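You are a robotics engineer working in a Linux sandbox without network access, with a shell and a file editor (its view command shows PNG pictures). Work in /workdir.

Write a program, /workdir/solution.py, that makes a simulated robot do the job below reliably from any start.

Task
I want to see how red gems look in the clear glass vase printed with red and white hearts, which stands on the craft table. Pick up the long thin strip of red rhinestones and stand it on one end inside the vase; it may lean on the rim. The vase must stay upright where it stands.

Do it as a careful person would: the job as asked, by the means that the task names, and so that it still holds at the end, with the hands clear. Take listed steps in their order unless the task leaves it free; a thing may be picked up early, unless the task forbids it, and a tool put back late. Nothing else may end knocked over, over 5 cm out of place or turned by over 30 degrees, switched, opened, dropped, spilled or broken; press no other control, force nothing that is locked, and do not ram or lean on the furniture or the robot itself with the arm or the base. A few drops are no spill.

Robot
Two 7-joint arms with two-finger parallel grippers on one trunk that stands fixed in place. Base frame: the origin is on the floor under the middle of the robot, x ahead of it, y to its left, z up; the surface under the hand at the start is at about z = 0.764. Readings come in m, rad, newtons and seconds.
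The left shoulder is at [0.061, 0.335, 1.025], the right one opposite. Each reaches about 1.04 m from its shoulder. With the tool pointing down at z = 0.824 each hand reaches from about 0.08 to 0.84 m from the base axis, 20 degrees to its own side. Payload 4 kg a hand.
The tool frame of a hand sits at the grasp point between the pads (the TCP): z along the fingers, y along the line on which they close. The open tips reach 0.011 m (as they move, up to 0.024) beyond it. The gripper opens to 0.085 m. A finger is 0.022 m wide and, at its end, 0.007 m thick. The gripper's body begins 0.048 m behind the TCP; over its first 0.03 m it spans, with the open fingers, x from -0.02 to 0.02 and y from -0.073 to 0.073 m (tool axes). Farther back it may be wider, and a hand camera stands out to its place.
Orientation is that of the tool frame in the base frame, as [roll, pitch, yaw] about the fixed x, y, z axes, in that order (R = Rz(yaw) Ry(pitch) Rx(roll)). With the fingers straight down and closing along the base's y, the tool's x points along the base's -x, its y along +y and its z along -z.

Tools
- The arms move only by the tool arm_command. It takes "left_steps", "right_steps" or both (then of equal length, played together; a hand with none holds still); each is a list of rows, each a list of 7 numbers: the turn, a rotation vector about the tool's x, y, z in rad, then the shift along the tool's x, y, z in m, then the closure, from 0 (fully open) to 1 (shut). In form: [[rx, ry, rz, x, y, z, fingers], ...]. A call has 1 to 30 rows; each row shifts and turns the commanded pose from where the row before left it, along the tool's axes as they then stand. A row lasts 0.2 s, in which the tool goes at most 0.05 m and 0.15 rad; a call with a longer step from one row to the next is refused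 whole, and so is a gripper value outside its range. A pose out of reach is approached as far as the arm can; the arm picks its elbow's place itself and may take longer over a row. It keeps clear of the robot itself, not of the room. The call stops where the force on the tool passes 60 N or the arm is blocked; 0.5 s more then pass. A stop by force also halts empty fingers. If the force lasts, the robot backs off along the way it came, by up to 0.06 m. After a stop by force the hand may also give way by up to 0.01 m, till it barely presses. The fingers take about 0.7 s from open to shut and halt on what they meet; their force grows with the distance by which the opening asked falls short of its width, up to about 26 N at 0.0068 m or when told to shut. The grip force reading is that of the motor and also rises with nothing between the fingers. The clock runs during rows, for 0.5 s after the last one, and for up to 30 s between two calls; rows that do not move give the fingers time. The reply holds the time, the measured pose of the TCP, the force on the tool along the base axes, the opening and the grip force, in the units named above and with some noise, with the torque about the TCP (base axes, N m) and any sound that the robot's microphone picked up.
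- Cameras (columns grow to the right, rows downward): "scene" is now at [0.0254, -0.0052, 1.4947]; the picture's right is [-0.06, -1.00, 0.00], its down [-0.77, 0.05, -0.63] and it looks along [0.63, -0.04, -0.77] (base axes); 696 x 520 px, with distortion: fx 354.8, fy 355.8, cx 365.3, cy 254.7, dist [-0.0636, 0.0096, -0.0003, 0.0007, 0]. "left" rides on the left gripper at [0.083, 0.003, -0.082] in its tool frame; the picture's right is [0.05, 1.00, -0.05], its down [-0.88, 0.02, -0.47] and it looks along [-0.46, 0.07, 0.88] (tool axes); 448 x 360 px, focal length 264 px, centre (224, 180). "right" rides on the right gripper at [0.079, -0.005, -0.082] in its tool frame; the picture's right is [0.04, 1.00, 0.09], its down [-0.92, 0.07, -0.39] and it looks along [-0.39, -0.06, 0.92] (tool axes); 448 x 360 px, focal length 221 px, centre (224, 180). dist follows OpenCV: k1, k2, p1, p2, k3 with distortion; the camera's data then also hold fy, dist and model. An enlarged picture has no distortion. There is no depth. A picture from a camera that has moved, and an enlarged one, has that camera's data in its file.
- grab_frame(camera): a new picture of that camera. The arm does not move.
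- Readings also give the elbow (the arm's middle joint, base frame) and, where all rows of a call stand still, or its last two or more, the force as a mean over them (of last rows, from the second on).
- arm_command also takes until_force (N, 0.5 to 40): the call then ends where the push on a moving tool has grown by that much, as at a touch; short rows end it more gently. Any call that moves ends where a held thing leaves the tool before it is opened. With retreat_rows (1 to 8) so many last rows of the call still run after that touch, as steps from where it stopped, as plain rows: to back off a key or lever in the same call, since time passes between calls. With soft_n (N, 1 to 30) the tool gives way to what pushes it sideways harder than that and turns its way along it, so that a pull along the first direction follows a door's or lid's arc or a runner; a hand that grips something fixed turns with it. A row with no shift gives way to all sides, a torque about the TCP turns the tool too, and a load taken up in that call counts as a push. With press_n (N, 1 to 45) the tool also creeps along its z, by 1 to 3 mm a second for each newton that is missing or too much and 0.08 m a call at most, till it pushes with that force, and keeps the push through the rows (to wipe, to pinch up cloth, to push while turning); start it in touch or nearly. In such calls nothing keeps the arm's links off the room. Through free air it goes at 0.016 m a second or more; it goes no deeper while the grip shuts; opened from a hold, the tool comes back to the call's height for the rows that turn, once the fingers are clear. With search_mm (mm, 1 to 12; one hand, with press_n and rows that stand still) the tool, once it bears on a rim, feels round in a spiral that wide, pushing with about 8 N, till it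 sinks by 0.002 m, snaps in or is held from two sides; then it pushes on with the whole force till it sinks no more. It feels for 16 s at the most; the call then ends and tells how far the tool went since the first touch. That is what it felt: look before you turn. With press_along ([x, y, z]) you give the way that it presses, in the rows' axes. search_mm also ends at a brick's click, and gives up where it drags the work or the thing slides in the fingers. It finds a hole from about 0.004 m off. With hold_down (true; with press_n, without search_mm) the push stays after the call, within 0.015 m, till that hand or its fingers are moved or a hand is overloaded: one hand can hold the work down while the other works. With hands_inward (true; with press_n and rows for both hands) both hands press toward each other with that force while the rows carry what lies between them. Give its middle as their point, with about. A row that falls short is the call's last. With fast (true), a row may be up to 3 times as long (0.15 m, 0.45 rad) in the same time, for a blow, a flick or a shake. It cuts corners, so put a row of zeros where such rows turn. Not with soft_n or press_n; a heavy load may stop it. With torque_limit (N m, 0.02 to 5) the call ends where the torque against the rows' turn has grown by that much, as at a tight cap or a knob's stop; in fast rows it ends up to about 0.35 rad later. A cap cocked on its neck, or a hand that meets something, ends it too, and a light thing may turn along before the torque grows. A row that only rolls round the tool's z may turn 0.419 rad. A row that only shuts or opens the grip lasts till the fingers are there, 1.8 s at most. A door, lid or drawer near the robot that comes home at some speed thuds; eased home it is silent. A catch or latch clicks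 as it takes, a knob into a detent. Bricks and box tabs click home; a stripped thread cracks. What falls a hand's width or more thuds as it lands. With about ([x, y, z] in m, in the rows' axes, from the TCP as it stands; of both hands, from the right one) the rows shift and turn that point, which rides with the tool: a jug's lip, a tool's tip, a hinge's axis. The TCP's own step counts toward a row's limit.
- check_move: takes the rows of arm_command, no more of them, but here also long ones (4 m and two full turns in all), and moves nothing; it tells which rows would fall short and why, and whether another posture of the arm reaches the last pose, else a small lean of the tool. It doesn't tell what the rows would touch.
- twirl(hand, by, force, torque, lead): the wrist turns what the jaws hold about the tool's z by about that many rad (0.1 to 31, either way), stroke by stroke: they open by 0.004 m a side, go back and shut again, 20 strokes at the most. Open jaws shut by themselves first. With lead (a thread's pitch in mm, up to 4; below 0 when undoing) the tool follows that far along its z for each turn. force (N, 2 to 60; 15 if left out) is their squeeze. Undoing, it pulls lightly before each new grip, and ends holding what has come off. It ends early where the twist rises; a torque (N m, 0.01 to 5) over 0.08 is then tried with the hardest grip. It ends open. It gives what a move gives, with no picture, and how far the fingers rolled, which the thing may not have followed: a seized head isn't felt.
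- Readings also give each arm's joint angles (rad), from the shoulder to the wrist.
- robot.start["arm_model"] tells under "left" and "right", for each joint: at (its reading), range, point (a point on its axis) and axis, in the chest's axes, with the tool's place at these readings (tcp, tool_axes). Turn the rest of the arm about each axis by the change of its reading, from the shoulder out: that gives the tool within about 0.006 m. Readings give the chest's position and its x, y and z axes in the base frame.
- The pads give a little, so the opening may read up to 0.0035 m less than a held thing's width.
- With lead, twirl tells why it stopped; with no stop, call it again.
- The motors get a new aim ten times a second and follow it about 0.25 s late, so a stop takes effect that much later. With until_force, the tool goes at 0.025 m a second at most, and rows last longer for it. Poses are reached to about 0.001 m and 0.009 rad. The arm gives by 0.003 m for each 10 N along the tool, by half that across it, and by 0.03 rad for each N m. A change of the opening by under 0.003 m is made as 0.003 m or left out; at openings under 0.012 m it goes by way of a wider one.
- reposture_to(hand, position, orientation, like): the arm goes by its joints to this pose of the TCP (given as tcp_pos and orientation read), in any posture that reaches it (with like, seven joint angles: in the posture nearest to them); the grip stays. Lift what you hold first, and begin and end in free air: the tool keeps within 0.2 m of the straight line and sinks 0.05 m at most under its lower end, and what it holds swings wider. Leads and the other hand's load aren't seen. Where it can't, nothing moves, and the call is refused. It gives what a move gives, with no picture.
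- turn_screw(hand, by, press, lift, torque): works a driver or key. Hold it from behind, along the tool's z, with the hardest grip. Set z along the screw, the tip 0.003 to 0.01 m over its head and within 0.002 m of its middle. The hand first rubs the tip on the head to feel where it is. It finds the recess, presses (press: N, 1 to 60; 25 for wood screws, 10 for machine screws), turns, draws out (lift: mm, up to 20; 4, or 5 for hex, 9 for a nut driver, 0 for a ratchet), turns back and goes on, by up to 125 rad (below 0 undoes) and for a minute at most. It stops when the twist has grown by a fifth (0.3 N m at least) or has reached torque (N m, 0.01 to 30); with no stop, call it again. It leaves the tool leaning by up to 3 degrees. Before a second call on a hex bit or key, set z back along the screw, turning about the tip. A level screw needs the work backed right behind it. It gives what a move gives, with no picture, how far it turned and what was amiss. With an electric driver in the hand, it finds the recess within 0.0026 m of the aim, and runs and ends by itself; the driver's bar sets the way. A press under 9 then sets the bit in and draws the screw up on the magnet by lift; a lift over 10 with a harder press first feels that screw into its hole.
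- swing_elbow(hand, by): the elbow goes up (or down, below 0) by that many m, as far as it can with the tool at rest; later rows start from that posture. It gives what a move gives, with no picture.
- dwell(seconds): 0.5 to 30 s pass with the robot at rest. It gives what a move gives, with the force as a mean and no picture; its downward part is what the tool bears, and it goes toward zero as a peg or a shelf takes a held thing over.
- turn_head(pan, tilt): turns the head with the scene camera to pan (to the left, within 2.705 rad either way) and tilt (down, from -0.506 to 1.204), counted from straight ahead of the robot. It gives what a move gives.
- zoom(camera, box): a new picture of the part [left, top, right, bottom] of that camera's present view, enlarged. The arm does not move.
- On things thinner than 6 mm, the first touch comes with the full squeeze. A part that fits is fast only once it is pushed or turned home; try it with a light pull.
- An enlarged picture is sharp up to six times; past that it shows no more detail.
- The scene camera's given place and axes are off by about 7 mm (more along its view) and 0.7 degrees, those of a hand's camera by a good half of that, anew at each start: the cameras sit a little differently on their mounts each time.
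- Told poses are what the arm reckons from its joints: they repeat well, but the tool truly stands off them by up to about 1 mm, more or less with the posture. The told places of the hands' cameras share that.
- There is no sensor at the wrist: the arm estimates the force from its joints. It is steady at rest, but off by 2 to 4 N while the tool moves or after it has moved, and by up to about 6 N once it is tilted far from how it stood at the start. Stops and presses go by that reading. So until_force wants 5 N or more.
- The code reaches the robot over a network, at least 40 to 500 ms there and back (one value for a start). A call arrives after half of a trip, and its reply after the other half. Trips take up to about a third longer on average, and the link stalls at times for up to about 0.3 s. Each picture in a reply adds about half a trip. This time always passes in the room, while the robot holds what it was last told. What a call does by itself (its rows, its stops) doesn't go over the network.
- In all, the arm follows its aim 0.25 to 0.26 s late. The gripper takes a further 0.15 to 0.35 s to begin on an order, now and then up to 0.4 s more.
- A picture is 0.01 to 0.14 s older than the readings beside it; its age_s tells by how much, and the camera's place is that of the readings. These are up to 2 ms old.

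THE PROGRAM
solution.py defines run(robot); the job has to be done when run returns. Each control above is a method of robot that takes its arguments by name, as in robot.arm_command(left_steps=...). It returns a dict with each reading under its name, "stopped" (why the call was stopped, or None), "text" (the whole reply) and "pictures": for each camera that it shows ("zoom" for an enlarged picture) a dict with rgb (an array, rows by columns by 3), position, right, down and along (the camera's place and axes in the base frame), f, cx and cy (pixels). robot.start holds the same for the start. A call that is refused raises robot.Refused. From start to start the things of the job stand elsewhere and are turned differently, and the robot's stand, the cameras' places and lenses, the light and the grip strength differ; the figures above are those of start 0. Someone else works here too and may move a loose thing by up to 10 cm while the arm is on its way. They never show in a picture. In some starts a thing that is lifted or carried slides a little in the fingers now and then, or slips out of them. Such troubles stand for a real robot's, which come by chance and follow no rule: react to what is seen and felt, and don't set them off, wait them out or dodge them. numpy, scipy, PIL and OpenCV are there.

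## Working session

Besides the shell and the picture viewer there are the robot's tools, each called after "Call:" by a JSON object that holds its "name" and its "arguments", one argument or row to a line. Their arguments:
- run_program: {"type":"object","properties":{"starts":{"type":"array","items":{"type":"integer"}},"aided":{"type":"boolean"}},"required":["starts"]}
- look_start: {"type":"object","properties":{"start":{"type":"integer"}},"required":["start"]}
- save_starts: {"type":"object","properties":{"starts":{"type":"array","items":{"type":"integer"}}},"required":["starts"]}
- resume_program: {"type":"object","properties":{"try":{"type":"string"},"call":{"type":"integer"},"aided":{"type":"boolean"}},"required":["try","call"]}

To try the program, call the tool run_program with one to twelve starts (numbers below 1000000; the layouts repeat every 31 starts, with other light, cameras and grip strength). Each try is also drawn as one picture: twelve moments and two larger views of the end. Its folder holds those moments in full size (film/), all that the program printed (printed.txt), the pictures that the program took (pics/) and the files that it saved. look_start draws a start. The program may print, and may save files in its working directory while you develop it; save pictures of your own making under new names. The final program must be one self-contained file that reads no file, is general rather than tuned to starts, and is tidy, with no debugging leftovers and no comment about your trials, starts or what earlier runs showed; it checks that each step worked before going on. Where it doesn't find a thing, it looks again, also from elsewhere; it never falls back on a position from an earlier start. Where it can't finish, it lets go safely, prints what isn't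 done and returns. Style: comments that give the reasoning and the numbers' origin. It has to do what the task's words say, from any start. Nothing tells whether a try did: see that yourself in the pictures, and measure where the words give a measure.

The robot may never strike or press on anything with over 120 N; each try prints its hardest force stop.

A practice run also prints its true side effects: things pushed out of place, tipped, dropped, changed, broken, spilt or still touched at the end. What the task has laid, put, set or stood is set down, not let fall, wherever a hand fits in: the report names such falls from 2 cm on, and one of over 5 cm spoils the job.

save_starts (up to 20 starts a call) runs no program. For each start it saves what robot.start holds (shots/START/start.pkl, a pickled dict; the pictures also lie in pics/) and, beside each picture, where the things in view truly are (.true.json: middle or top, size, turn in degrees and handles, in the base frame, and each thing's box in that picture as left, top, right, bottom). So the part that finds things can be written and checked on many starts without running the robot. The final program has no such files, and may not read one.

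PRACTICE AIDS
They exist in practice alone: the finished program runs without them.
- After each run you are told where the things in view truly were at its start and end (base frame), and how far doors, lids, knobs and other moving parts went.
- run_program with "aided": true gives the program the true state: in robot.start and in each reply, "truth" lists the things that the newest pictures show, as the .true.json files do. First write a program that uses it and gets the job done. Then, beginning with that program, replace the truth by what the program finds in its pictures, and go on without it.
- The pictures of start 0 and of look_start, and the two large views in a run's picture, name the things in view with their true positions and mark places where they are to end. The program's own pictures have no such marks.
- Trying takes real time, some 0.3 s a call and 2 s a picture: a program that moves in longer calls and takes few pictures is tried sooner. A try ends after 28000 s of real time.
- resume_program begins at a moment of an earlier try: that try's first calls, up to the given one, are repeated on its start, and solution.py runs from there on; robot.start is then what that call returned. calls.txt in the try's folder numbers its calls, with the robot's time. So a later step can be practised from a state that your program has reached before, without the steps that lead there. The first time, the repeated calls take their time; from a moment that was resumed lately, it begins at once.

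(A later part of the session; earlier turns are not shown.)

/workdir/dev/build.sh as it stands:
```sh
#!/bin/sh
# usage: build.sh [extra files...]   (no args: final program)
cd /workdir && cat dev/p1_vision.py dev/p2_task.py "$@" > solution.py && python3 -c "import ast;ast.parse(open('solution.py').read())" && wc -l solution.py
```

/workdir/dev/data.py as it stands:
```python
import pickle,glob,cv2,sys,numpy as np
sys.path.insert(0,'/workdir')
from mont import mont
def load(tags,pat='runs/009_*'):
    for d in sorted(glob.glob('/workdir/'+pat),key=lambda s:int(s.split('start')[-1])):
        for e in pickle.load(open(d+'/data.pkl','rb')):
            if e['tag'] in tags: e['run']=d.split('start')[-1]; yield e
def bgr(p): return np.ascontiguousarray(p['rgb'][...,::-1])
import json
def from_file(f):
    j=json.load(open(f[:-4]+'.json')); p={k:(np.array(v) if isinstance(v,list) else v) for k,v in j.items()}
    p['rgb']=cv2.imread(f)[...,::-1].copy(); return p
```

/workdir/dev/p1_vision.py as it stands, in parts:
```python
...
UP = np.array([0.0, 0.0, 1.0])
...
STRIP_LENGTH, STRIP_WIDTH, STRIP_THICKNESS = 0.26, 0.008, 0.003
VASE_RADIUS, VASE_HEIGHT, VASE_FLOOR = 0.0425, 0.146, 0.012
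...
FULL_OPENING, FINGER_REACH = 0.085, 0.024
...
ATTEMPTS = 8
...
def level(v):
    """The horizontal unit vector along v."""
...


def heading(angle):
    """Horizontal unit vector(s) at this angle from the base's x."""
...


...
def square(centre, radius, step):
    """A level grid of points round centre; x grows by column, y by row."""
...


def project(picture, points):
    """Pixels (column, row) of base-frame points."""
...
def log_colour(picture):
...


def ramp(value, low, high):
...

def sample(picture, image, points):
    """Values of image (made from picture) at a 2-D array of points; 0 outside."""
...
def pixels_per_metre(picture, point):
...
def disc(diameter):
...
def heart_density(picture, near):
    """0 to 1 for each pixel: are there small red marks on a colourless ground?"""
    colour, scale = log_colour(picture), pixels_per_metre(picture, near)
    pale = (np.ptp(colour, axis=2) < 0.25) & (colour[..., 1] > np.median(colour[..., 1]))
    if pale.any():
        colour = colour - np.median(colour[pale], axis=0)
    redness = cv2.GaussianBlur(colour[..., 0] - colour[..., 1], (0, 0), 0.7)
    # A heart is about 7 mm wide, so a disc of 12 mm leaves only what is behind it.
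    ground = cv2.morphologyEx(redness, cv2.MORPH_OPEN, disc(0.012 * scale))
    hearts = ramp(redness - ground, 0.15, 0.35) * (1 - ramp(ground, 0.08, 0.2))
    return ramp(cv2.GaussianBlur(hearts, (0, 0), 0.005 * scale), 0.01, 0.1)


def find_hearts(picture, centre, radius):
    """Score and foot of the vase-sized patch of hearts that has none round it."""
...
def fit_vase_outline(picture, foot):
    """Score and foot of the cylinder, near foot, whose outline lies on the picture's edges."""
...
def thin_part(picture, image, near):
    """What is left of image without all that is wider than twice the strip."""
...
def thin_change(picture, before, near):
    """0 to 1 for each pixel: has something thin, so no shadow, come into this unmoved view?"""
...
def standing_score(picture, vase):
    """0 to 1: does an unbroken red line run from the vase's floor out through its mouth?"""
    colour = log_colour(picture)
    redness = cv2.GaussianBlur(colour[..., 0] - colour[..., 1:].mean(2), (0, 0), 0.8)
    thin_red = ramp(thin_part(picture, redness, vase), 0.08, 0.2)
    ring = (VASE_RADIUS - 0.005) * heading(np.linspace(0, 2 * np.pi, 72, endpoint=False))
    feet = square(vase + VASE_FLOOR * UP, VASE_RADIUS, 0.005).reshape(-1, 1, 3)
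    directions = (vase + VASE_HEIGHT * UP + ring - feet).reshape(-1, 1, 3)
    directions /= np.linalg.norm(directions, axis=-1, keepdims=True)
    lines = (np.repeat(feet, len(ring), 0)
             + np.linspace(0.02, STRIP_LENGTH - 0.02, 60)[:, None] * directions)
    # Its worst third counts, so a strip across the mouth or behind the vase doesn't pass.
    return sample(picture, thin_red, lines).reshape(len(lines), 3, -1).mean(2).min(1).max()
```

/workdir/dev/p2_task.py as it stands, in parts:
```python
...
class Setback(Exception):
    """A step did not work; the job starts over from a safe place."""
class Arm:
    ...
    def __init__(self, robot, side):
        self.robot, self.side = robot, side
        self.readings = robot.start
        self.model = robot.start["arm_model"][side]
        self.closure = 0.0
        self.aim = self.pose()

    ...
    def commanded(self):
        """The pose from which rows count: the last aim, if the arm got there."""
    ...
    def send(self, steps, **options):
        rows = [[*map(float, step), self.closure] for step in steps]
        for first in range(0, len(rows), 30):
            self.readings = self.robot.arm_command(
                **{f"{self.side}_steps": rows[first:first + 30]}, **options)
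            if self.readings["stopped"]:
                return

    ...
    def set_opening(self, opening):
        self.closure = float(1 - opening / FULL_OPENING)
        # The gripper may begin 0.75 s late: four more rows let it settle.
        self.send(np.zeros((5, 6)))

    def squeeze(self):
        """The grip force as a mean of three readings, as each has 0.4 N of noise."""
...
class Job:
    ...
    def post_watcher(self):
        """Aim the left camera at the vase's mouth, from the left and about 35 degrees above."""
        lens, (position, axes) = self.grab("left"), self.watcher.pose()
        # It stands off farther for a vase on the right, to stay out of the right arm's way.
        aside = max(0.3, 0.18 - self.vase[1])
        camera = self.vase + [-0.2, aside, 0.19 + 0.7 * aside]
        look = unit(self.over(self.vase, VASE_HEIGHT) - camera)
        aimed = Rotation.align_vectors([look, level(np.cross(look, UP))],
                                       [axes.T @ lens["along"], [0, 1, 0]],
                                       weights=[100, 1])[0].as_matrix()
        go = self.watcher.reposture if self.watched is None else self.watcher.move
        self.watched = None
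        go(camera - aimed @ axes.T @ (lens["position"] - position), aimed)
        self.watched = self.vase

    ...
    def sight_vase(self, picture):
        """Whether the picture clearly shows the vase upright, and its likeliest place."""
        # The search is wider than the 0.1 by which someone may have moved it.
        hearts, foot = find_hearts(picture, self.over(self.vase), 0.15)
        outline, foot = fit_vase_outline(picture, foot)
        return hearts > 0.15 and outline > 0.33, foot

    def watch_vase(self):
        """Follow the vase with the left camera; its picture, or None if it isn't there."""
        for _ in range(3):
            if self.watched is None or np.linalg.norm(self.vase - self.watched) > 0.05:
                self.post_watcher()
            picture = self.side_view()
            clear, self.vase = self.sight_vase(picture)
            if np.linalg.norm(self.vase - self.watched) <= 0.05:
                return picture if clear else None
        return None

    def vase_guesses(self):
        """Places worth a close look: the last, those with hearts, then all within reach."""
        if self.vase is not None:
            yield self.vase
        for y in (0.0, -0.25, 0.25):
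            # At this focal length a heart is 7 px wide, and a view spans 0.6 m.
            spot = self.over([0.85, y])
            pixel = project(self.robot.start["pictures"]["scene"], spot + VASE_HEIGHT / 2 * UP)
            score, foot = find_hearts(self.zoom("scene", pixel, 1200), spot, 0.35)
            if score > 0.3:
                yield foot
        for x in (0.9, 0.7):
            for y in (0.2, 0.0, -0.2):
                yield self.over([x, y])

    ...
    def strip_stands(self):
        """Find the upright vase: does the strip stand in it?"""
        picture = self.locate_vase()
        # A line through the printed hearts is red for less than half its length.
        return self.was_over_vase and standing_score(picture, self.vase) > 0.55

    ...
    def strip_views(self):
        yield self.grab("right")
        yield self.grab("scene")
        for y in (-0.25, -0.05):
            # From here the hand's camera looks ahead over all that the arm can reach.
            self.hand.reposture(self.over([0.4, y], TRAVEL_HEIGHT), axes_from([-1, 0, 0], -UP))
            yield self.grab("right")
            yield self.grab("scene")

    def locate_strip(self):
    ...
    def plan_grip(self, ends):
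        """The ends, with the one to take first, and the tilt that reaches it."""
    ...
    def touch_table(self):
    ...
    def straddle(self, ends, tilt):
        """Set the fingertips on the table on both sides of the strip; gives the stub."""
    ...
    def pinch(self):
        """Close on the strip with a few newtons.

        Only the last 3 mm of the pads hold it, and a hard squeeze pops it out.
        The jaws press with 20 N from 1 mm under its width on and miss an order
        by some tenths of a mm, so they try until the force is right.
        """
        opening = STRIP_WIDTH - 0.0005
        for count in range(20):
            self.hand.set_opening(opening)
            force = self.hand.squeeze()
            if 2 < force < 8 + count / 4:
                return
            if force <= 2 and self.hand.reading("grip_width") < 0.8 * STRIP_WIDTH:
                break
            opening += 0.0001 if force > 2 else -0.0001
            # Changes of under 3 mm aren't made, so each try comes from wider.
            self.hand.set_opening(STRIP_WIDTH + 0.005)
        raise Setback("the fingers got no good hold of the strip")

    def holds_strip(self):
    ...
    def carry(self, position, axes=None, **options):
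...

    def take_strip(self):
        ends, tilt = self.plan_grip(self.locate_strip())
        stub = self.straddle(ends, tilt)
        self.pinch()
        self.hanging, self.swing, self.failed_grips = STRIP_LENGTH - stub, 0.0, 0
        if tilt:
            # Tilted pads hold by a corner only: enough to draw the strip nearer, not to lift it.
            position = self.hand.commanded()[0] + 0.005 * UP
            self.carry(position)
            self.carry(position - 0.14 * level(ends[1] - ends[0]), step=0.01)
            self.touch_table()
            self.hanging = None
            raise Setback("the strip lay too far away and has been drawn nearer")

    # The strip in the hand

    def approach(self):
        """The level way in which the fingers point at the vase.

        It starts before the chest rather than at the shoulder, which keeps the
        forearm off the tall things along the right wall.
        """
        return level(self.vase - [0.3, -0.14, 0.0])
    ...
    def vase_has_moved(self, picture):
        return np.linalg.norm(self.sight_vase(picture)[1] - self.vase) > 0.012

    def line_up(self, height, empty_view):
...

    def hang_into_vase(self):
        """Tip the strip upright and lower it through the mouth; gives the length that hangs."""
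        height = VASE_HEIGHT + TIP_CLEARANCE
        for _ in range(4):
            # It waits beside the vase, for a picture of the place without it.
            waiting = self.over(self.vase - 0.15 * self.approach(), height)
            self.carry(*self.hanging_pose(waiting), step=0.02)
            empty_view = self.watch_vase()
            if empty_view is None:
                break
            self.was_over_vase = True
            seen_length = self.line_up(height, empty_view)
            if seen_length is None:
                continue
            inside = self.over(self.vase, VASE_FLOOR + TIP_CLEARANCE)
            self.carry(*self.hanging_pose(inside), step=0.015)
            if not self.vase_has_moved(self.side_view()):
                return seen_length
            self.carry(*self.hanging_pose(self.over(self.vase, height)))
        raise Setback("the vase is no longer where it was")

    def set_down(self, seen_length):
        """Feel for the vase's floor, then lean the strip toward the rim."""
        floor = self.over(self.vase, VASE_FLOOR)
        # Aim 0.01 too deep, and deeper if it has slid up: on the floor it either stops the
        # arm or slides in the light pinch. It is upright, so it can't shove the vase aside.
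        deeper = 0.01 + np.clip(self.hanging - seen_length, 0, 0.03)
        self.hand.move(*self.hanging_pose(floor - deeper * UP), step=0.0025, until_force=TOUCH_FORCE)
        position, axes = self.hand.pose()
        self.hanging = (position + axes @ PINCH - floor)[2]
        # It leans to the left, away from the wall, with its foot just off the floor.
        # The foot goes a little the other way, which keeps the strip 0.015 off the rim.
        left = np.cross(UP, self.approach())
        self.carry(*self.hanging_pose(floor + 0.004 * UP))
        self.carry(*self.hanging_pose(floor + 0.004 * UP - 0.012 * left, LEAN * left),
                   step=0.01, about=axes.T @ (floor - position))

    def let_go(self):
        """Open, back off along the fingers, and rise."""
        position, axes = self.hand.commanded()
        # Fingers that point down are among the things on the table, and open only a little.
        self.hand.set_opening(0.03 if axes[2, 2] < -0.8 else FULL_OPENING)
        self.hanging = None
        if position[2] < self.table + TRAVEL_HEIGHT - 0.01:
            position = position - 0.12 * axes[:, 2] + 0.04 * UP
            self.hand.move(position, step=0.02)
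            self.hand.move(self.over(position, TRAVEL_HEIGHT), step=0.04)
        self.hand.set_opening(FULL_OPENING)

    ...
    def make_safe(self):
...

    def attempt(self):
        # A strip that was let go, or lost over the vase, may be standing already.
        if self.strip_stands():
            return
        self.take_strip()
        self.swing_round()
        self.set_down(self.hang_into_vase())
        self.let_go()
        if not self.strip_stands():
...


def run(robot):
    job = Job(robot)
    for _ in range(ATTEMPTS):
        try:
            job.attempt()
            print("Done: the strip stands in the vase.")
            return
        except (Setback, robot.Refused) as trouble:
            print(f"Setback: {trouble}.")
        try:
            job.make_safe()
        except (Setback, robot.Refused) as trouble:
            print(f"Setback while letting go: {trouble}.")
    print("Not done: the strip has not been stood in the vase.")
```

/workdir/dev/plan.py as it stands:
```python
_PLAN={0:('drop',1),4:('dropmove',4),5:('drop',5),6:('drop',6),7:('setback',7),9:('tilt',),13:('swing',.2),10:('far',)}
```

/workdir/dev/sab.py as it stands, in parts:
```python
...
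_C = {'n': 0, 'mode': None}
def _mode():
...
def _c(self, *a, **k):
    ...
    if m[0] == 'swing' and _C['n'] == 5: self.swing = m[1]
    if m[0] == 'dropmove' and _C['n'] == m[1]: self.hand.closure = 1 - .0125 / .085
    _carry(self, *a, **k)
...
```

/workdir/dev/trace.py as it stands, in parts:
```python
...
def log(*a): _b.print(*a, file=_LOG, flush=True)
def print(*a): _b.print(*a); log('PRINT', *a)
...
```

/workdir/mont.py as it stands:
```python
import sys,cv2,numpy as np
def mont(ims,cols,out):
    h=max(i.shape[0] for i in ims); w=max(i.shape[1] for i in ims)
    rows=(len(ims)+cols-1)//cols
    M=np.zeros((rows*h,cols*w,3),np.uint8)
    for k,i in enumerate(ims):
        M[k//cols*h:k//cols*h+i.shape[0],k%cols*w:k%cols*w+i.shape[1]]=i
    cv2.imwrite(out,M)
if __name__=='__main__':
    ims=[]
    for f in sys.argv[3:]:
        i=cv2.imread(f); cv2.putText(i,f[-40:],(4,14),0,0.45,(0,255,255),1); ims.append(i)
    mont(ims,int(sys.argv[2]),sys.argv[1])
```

View /tmp/a.png

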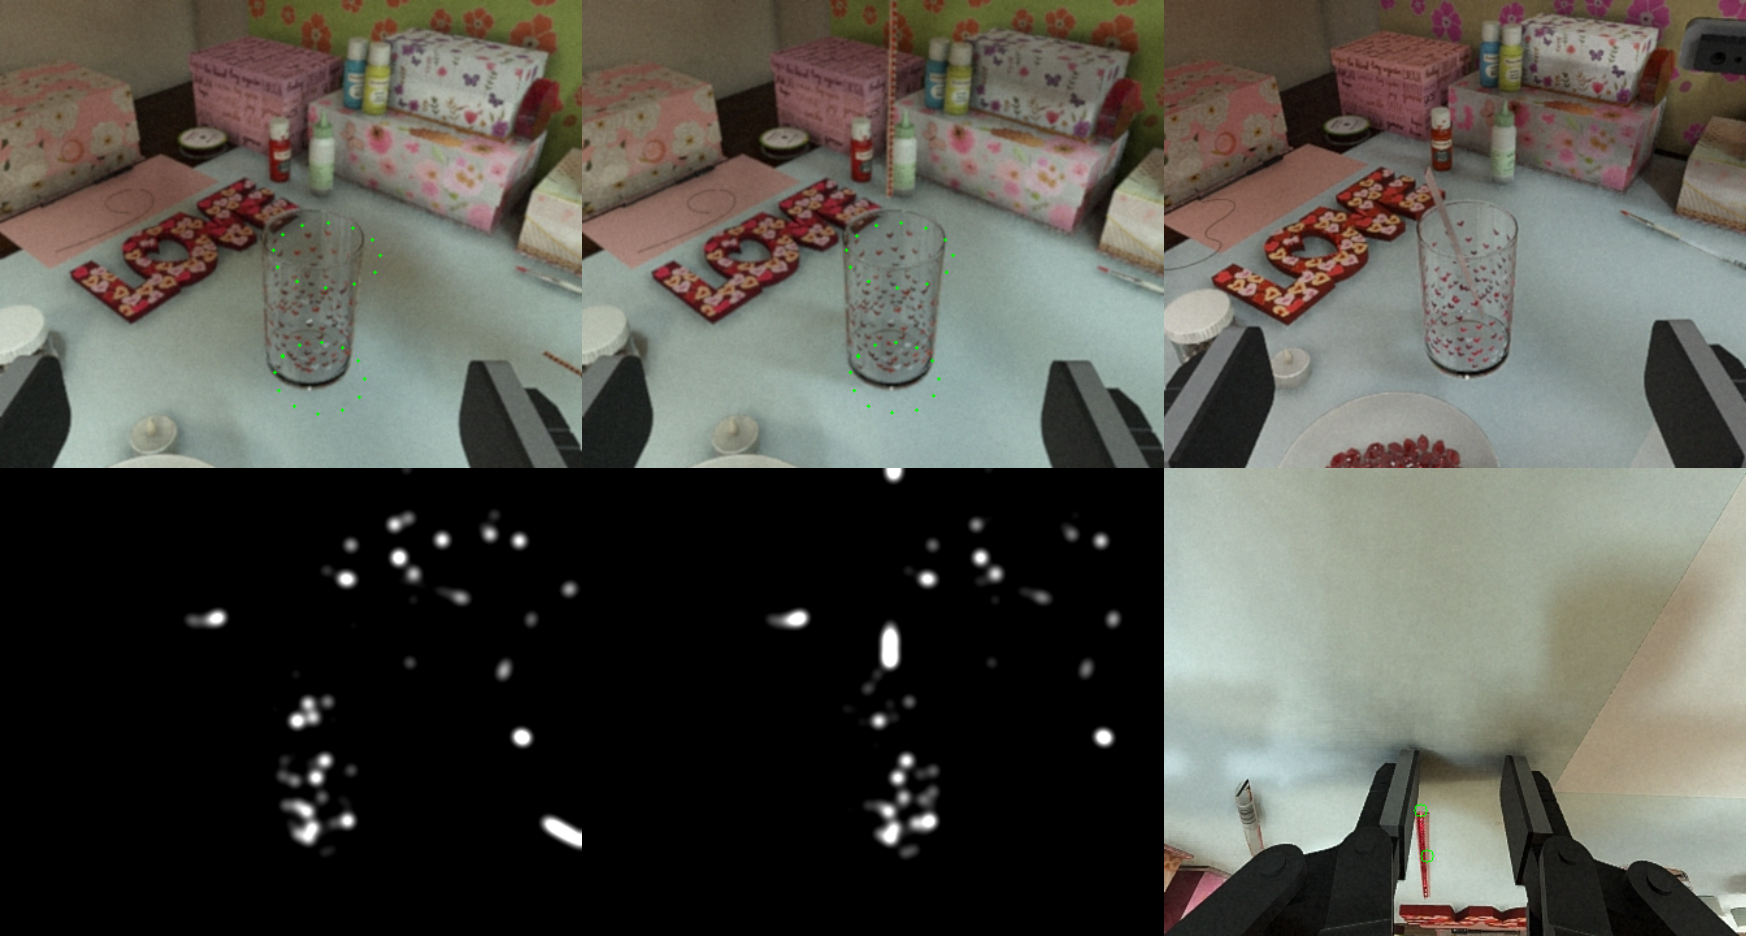

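```bash
cd /workdir && cat >> dev/data.py <<'E'
def wash(p,k=.65,b=.8):
    a=p['rgb'].astype(np.float32); g=a.mean(2,keepdims=True); a=cv2.GaussianBlur(g+k*(a-g),(0,0),b)+np.random.default_rng(0).normal(0,1.5,a.shape)
    return dict(p,rgb=np.clip(a,0,255).astype(np.uint8))
E
cat > dev/t.py <<'E'
import sys; sys.path.insert(0,'/workdir/dev')
from data import *; import p1_vision as V; from p1_vision import *
E=[];seen=set()
for e in load(['find_hearts'],'runs/01[0-2]_*'):
    k=(e['run'],e['args'][0]['rgb'].shape)
    if k not in seen: seen.add(k); E.append(e)
def mk(lo,hi):
    def heart_density(picture, near):
        colour, scale = log_colour(picture), pixels_per_metre(picture, near)
        pale = (np.ptp(colour, axis=2) < 0.25) & (colour[..., 1] > np.median(colour[..., 1]))
        if pale.any(): colour = colour - np.median(colour[pale], axis=0)
        redness = cv2.GaussianBlur(colour[..., 0] - colour[..., 1], (0, 0), 0.9)
        ground = cv2.morphologyEx(redness, cv2.MORPH_OPEN, disc(0.012 * scale))
        marks=redness-ground; marks-=np.median(marks)
        hearts = ramp(marks, lo, hi) * (1 - ramp(ground, 0.08, 0.2))
        return ramp(cv2.GaussianBlur(hearts, (0, 0), 0.005 * scale), 0.01, 0.1)
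    return heart_density
for name,f in (('old',V.heart_density),('.1',mk(.1,.2)),('.07',mk(.07,.16)),('.05',mk(.05,.12))):
  V.heart_density=f
  for cam in (520,360):
    for w in (0,1):
        P=[];N=[];bad=0
        for e in E:
            p,c,r=e['args']
            if p['rgb'].shape[0]!=cam: continue
            if w: p=wash(p)
            v=np.array(e['T']['h']['centre']); v[2]=c[2]
            s,ft=find_hearts(p,c,r); P.append(s); bad+=np.abs(ft-v).max()>(.04 if cam==360 else .08)
            m=np.zeros(p['rgb'].shape[:2],np.uint8)
            pts=np.vstack([project(p,v+z*UP+.062*heading(np.linspace(0,6.28,23))) for z in(-.01,.16)])
            cv2.fillConvexPoly(m,cv2.convexHull(pts.astype(np.int32)),1); q=p['rgb'].copy(); q[m>0]=np.median(q[m>0],axis=0)
            N.append(find_hearts(dict(p,rgb=q),c,r)[0])
        print(name,cam,w,'pos',np.round(np.sort(P)[:4],2),'neg',np.round(np.sort(N)[-3:],2),'bad',bad,len(P))
E
python3 dev/t.py
```

```text
old 520 0 pos [] neg [] bad 0 0
old 520 1 pos [] neg [] bad 0 0
old 360 0 pos [0.2  0.4  0.42 0.47] neg [0.22 0.23 0.23] bad 0 23
old 360 1 pos [0.02 0.05 0.06 0.09] neg [0.12 0.13 0.17] bad 5 23
.1 520 0 pos [] neg [] bad 0 0
.1 520 1 pos [] neg [] bad 0 0
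.1 360 0 pos [0.5  0.63 0.65 0.74] neg [0.24 0.25 0.26] bad 0 23
.1 360 1 pos [0.09 0.2  0.22 0.24] neg [0.22 0.23 0.23] bad 1 23
.07 520 0 pos [] neg [] bad 0 0
.07 520 1 pos [] neg [] bad 0 0
.07 360 0 pos [0.72 0.75 0.79 0.83] neg [0.26 0.26 0.27] bad 0 23
.07 360 1 pos [0.22 0.41 0.43 0.43] neg [0.23 0.24 0.25] bad 0 23
.05 520 0 pos [] neg [] bad 0 0
.05 520 1 pos [] neg [] bad 0 0
.05 360 0 pos [0.82 0.84 0.88 0.9 ] neg [0.26 0.26 0.27] bad 0 23
.05 360 1 pos [0.47 0.57 0.63 0.68] neg [0.24 0.25 0.26] bad 0 23
```

```bash
cd /workdir && cat > dev/t2.py <<'E'
import sys; sys.path.insert(0,'/workdir/dev')
from data import *; from p1_vision import *
def lines_(vase):
    ring = (VASE_RADIUS - 0.005) * heading(np.linspace(0, 2 * np.pi, 72, endpoint=False))
    feet = square(vase + VASE_FLOOR * UP, VASE_RADIUS, 0.005).reshape(-1, 1, 3)
    directions = (vase + VASE_HEIGHT * UP + ring - feet).reshape(-1, 1, 3)
    directions /= np.linalg.norm(directions, axis=-1, keepdims=True)
    return (np.repeat(feet, len(ring), 0)+ np.linspace(0.02, STRIP_LENGTH - 0.02, 60)[:, None] * directions)
def sc(p,v,bg):
    colour=log_colour(p); L=lines_(v)
    red=thin_part(p,cv2.GaussianBlur(colour[..., 0] - colour[..., 1:].mean(2), (0, 0), 0.8),v); red-=np.median(red)
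    a=sample(p,red,L); 
    return np.percentile(a,20,axis=1).max(), ramp(a,.03,.1).reshape(len(L),3,-1).mean(2).min(1).max(), sample(p,thin_change(p,bg,v),L).reshape(len(L),3,-1).mean(2).min(1).max()
for d in sorted(glob.glob('runs/01[12]_*')):
    D=pickle.load(open(d+'/data.pkl','rb'))
    st=[e for e in D if e['tag']=='standing_score'][-1]; fo=[e for e in D if e['tag']=='fit_vase_outline']; bg=[e for e in fo if 'hang_into_vase' in e['ctx'] and 'watch_vase' in e['ctx']][-1]
    print(d[-7:],np.round(sc(*st['args'],bg['args'][0]),2),np.round(sc(fo[0]['args'][0],fo[0]['result'][1],bg['args'][0]),2))
E
python3 dev/t2.py
```

```text
start31 [0.25 1.   0.91] [0.02 0.46 0.43]
start32 [0.56 1.   1.  ] [0.03 0.42 0.05]
start33 [0.45 1.   0.95] [0.07 0.62 0.56]
start34 [0.37 1.   0.97] [0.01 0.33 0.45]
start35 [0.26 1.   0.81] [0.01 0.36 0.12]
start36 [0.6  1.   0.95] [0.03 0.55 0.32]
start38 [0.24 1.   0.89] [0.02 0.52 0.37]
start41 [0.6  1.   0.92] [0.01 0.42 0.03]
start42 [0.5  1.   0.99] [0.04 0.55 0.44]
start43 [0.28 1.   0.54] [0.06 0.57 0.48]
start45 [0.61 1.   0.95] [0.02 0.47 0.27]
start46 [0.32 1.   0.91] [0.03 0.52 0.63]
start62 [0.09 0.82 0.39] [0.01 0.37 0.03]
start66 [0.3  1.   0.91] [0.01 0.31 0.05]
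start67 [0.85 1.   0.99] [0.03 0.55 0.3 ]
start68 [0.44 1.   0.9 ] [0.01 0.43 0.21]
start69 [0.03 0.52 0.03] [0.02 0.41 0.17]
start71 [0.19 1.   0.77] [0.03 0.45 0.52]
start72 [0.66 1.   0.91] [0.01 0.37 0.58]
start75 [0.5 1.  0.9] [0.01 0.4  0.36]
```

```bash
cd /workdir && sed -i "s/if p\['rgb'\].shape\[0\]!=cam: continue/if (r>.2)!=(cam==520): continue/; s/for cam in (520,360)/for cam in (520,)/; s/k=(e\['run'\],e\['args'\]\[0\]\['rgb'\].shape)/k=(e['run'],e['args'][2])/" dev/t.py && python3 dev/t.py
```

```text
old 520 0 pos [0.85 0.86 0.94 0.94] neg [0.4  0.4  0.42] bad 0 23
old 520 1 pos [0.55 0.6  0.61 0.66] neg [0.29 0.29 0.31] bad 0 23
.1 520 0 pos [0.89 0.97 0.98 0.98] neg [0.42 0.45 0.47] bad 0 23
.1 520 1 pos [0.77 0.82 0.83 0.85] neg [0.4  0.41 0.41] bad 0 23
.07 520 0 pos [0.94 0.94 0.98 0.99] neg [0.54 0.56 0.6 ] bad 0 23
.07 520 1 pos [0.86 0.88 0.93 0.94] neg [0.5  0.51 0.53] bad 0 23
.05 520 0 pos [0.74 0.98 0.99 0.99] neg [0.64 0.71 0.77] bad 0 23
.05 520 1 pos [0.77 0.91 0.94 0.96] neg [0.74 0.74 0.75] bad 0 23
```

```bash
cd /workdir && python3 - <<'E'
s=open('dev/p1_vision.py').read()
def rep(a,b):
    global s
    assert s.count(a)==1,(a,s.count(a)); s=s.replace(a,b)
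rep('colour[..., 0] - colour[..., 1], (0, 0), 0.7)','colour[..., 0] - colour[..., 1], (0, 0), 0.9)')
rep('''    hearts = ramp(redness - ground, 0.15, 0.35) * (1 - ramp(ground, 0.08, 0.2))
''','''    marks = redness - ground - np.median(redness - ground)
    hearts = ramp(marks, 0.07, 0.16) * (1 - ramp(ground, 0.08, 0.2))
''')
open('dev/p1_vision.py','w').write(s)
s=open('dev/p2_task.py').read()
rep('hearts > 0.15 and outline > 0.33, foot','outline > 0.33 and hearts + outline > 0.7, foot')
rep('            if score > 0.3:\n','            # The flowered boxes get up to 0.6.\n            if score > 0.65:\n')
rep('''        # A line through the printed hearts is red for less than half its length.
        return self.was_over_vase and standing_score(picture, self.vase) > 0.55''','''        # A line through the printed hearts is red for about half its length.
        return self.was_over_vase and standing_score(picture, self.vase) > 0.72''')
rep('''        return np.linalg.norm(self.sight_vase(picture)[1] - self.vase) > 0.012
''','''        outline, foot = fit_vase_outline(picture, self.vase)
        return outline < 0.3 or np.linalg.norm(foot - self.vase) > 0.012
''')
rep('''        go = self.watcher.reposture if self.watched is None else self.watcher.move
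''','''        near = self.watched is not None and np.linalg.norm(self.vase - self.watched) < 0.16
        go = self.watcher.move if near else self.watcher.reposture
''')
rep('''< 0.8 * STRIP_WIDTH:
                break
''','''< 0.8 * STRIP_WIDTH:
                # It may lie on its edge. Held by its faces, it stands any squeeze.
                self.hand.set_opening(STRIP_THICKNESS - 0.001)
                if self.hand.squeeze() > 2:
                    return
                break
''')
rep('seen_length, 0, 0.03)','seen_length, 0, 0.05)')
rep('for y in (-0.25, -0.05):','for y in (-0.2, 0.0):')
a=s.index('    def take_strip'); b=s.index('    # The strip in the hand')
s=s[:a]+'''    def draw_nearer(self, ends):
        """Tilted pads hold by a corner only: enough to drag the strip, not to carry it."""
        position = self.hand.commanded()[0] + 0.005 * UP
        self.carry(position)
        # Along its own line, where it can sweep nothing aside.
        self.carry(position - 0.14 * level(ends[1] - ends[0]), step=0.01)
        self.touch_table()
        self.let_go()

    def take_strip(self):
        for _ in range(3):
            ends, tilt = self.plan_grip(self.locate_strip())
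            stub = self.straddle(ends, tilt)
            self.pinch()
            self.hanging, self.swing, self.failed_grips = STRIP_LENGTH - stub, 0.0, 0
            if not tilt:
                return
            self.draw_nearer(ends)
        raise Setback("the strip stays too far away")

'''+s[b:]
rep('''        self.closure = float(1 - opening / FULL_OPENING)
        # The gripper may begin 0.75 s late: four more rows let it settle.
        self.send(np.zeros((5, 6)))
''','''        if opening != self.opening:
            self.opening = opening
            # The gripper may begin 0.75 s late: four more rows let it settle.
            self.send(np.zeros((5, 6)))
''')
rep('self.closure = 0.0','self.opening = FULL_OPENING')
rep('[*map(float, step), self.closure]','[*map(float, step), 1 - self.opening / FULL_OPENING]')
rep('self.hand.set_opening(0.03 if axes[2, 2] < -0.8 else FULL_OPENING)','self.hand.set_opening(max(self.hand.opening, 0.03) if axes[2, 2] < -0.8 else FULL_OPENING)')
rep('''    def attempt(self):
''','''    def attempt(self):
        self.make_safe()
''')
a=s.index('def run(')
s=s[:a]+'''def run(robot):
    job = Job(robot)
    for _ in range(ATTEMPTS):
        try:
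            job.attempt()
            print("Done: the strip stands in the vase.")
            return
        except (Setback, robot.Refused) as trouble:
            print(f"Setback: {trouble}.")
    try:
        job.make_safe()
    except (Setback, robot.Refused) as trouble:
        print(f"The right hand could not be freed: {trouble}.")
    print("Not done: the strip has not been stood in the vase.")
'''
open('dev/p2_task.py','w').write(s)
s=open('dev/p1_vision.py').read()
rep('''    thin_red = ramp(thin_part(picture, redness, vase), 0.08, 0.2)
''','''    thin_red = thin_part(picture, redness, vase)
    # Low enough for the strip's back, which is only pale pink.
    thin_red = ramp(thin_red - np.median(thin_red), 0.03, 0.1)
''')
open('dev/p1_vision.py','w').write(s)
s=open('dev/sab.py').read()
rep("self.hand.closure = 1 - .0125 / .085","self.hand.opening = .0125")
s+='''_guess = Job.vase_guesses
def _g(self):
    for v in _guess(self):
        if _mode()[0] == 'blind' and not _C['n'] and not np.allclose(v[:2], v[:2].round(1)): continue
        yield v
Job.vase_guesses = _g
_swing = Job.swing_round
def _s(self):
    _swing(self)
    if _mode()[0] == 'vaseoff' and _C['n'] == 4:
        self.vase = self.vase + [*_mode()[1:], 0]; self.post_watcher()
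Job.swing_round = _s
'''
open('dev/sab.py','w').write(s)
E
python3 - <<'E'
import re,glob,numpy as np
for d in sorted(glob.glob('/workdir/runs/01[12]_*')):
    t=open(d+'/log.txt').read(); R=re.findall(r'(?:arm|rep) r .* q (\[.*?\]) e (\[.*?\])',t)
    q=np.array([eval(a) for a,b in R]); e=np.array([eval(b) for a,b in R])
    print(d[-2:],'elbow y %.2f..%.2f z %.2f'%(e[:,1].min(),e[:,1].max(),e[:,2].min()),'|q|',np.abs(q).max(0).round(2))
E
echo "_PLAN={0:('drop',1),1:('blind',),2:('dropmove',3),3:('dropmove',5),8:('drop',5),11:('drop',5),14:('vaseoff',.05,-.085),7:('vaseoff',-.09,.04)}" > dev/plan.py; dev/build.sh dev/trace.py dev/sab.py dev/plan.py
```

```text
31 elbow y -0.29..-0.09 z 1.19 |q| [0.82 1.15 0.6  1.75 0.48 1.54 2.66]
32 elbow y -0.28..-0.02 z 1.22 |q| [1.25 1.08 0.92 2.05 0.51 1.54 2.68]
33 elbow y -0.35..-0.05 z 1.18 |q| [0.97 1.18 0.57 1.77 0.38 1.56 2.71]
34 elbow y -0.38..0.06 z 1.09 |q| [1.46 1.41 1.43 2.09 0.56 1.57 2.7 ]
35 elbow y -0.21..-0.03 z 1.17 |q| [1.05 1.22 0.87 1.86 0.63 1.59 2.7 ]
36 elbow y -0.36..0.03 z 1.09 |q| [1.15 1.4  1.2  1.8  0.64 1.58 2.71]
38 elbow y -0.30..-0.06 z 1.17 |q| [0.96 1.21 0.78 1.73 0.53 1.54 2.62]
41 elbow y -0.29..0.01 z 1.18 |q| [1.45 1.18 1.19 2.17 0.48 1.54 2.48]
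42 elbow y -0.27..0.01 z 1.16 |q| [1.31 1.23 1.07 2.09 0.51 1.54 1.89]
43 elbow y -0.28..-0.11 z 1.15 |q| [0.8  1.27 0.55 1.73 0.47 1.59 2.42]
45 elbow y -0.30..-0.18 z 1.24 |q| [0.51 1.04 0.54 1.88 2.78 1.54 2.81]
46 elbow y -0.32..0.05 z 1.00 |q| [1.19 1.62 1.6  1.85 0.38 1.54 2.93]
62 elbow y -0.39..-0.09 z 1.20 |q| [0.82 1.15 1.08 1.75 0.5  1.6  2.72]
66 elbow y -0.25..-0.09 z 1.20 |q| [1.   1.13 0.83 1.85 0.6  2.04 2.71]
67 elbow y -0.39..-0.04 z 1.17 |q| [1.16 1.22 1.19 1.81 0.67 1.59 2.7 ]
68 elbow y -0.32..-0.11 z 1.26 |q| [0.96 0.96 0.82 1.77 0.36 1.55 2.7 ]
69 elbow y -0.30..-0.05 z 1.20 |q| [1.25 1.13 1.04 2.01 0.9  2.04 2.65]
71 elbow y -0.32..-0.10 z 1.21 |q| [0.83 1.12 0.62 1.77 0.5  1.53 2.68]
72 elbow y -0.31..0.09 z 1.00 |q| [1.56 1.62 1.75 2.17 0.34 1.55 1.44]
75 elbow y -0.35..0.01 z 1.16 |q| [1.22 1.23 1.05 1.87 0.42 1.56 2.7 ]
941 solution.py
```

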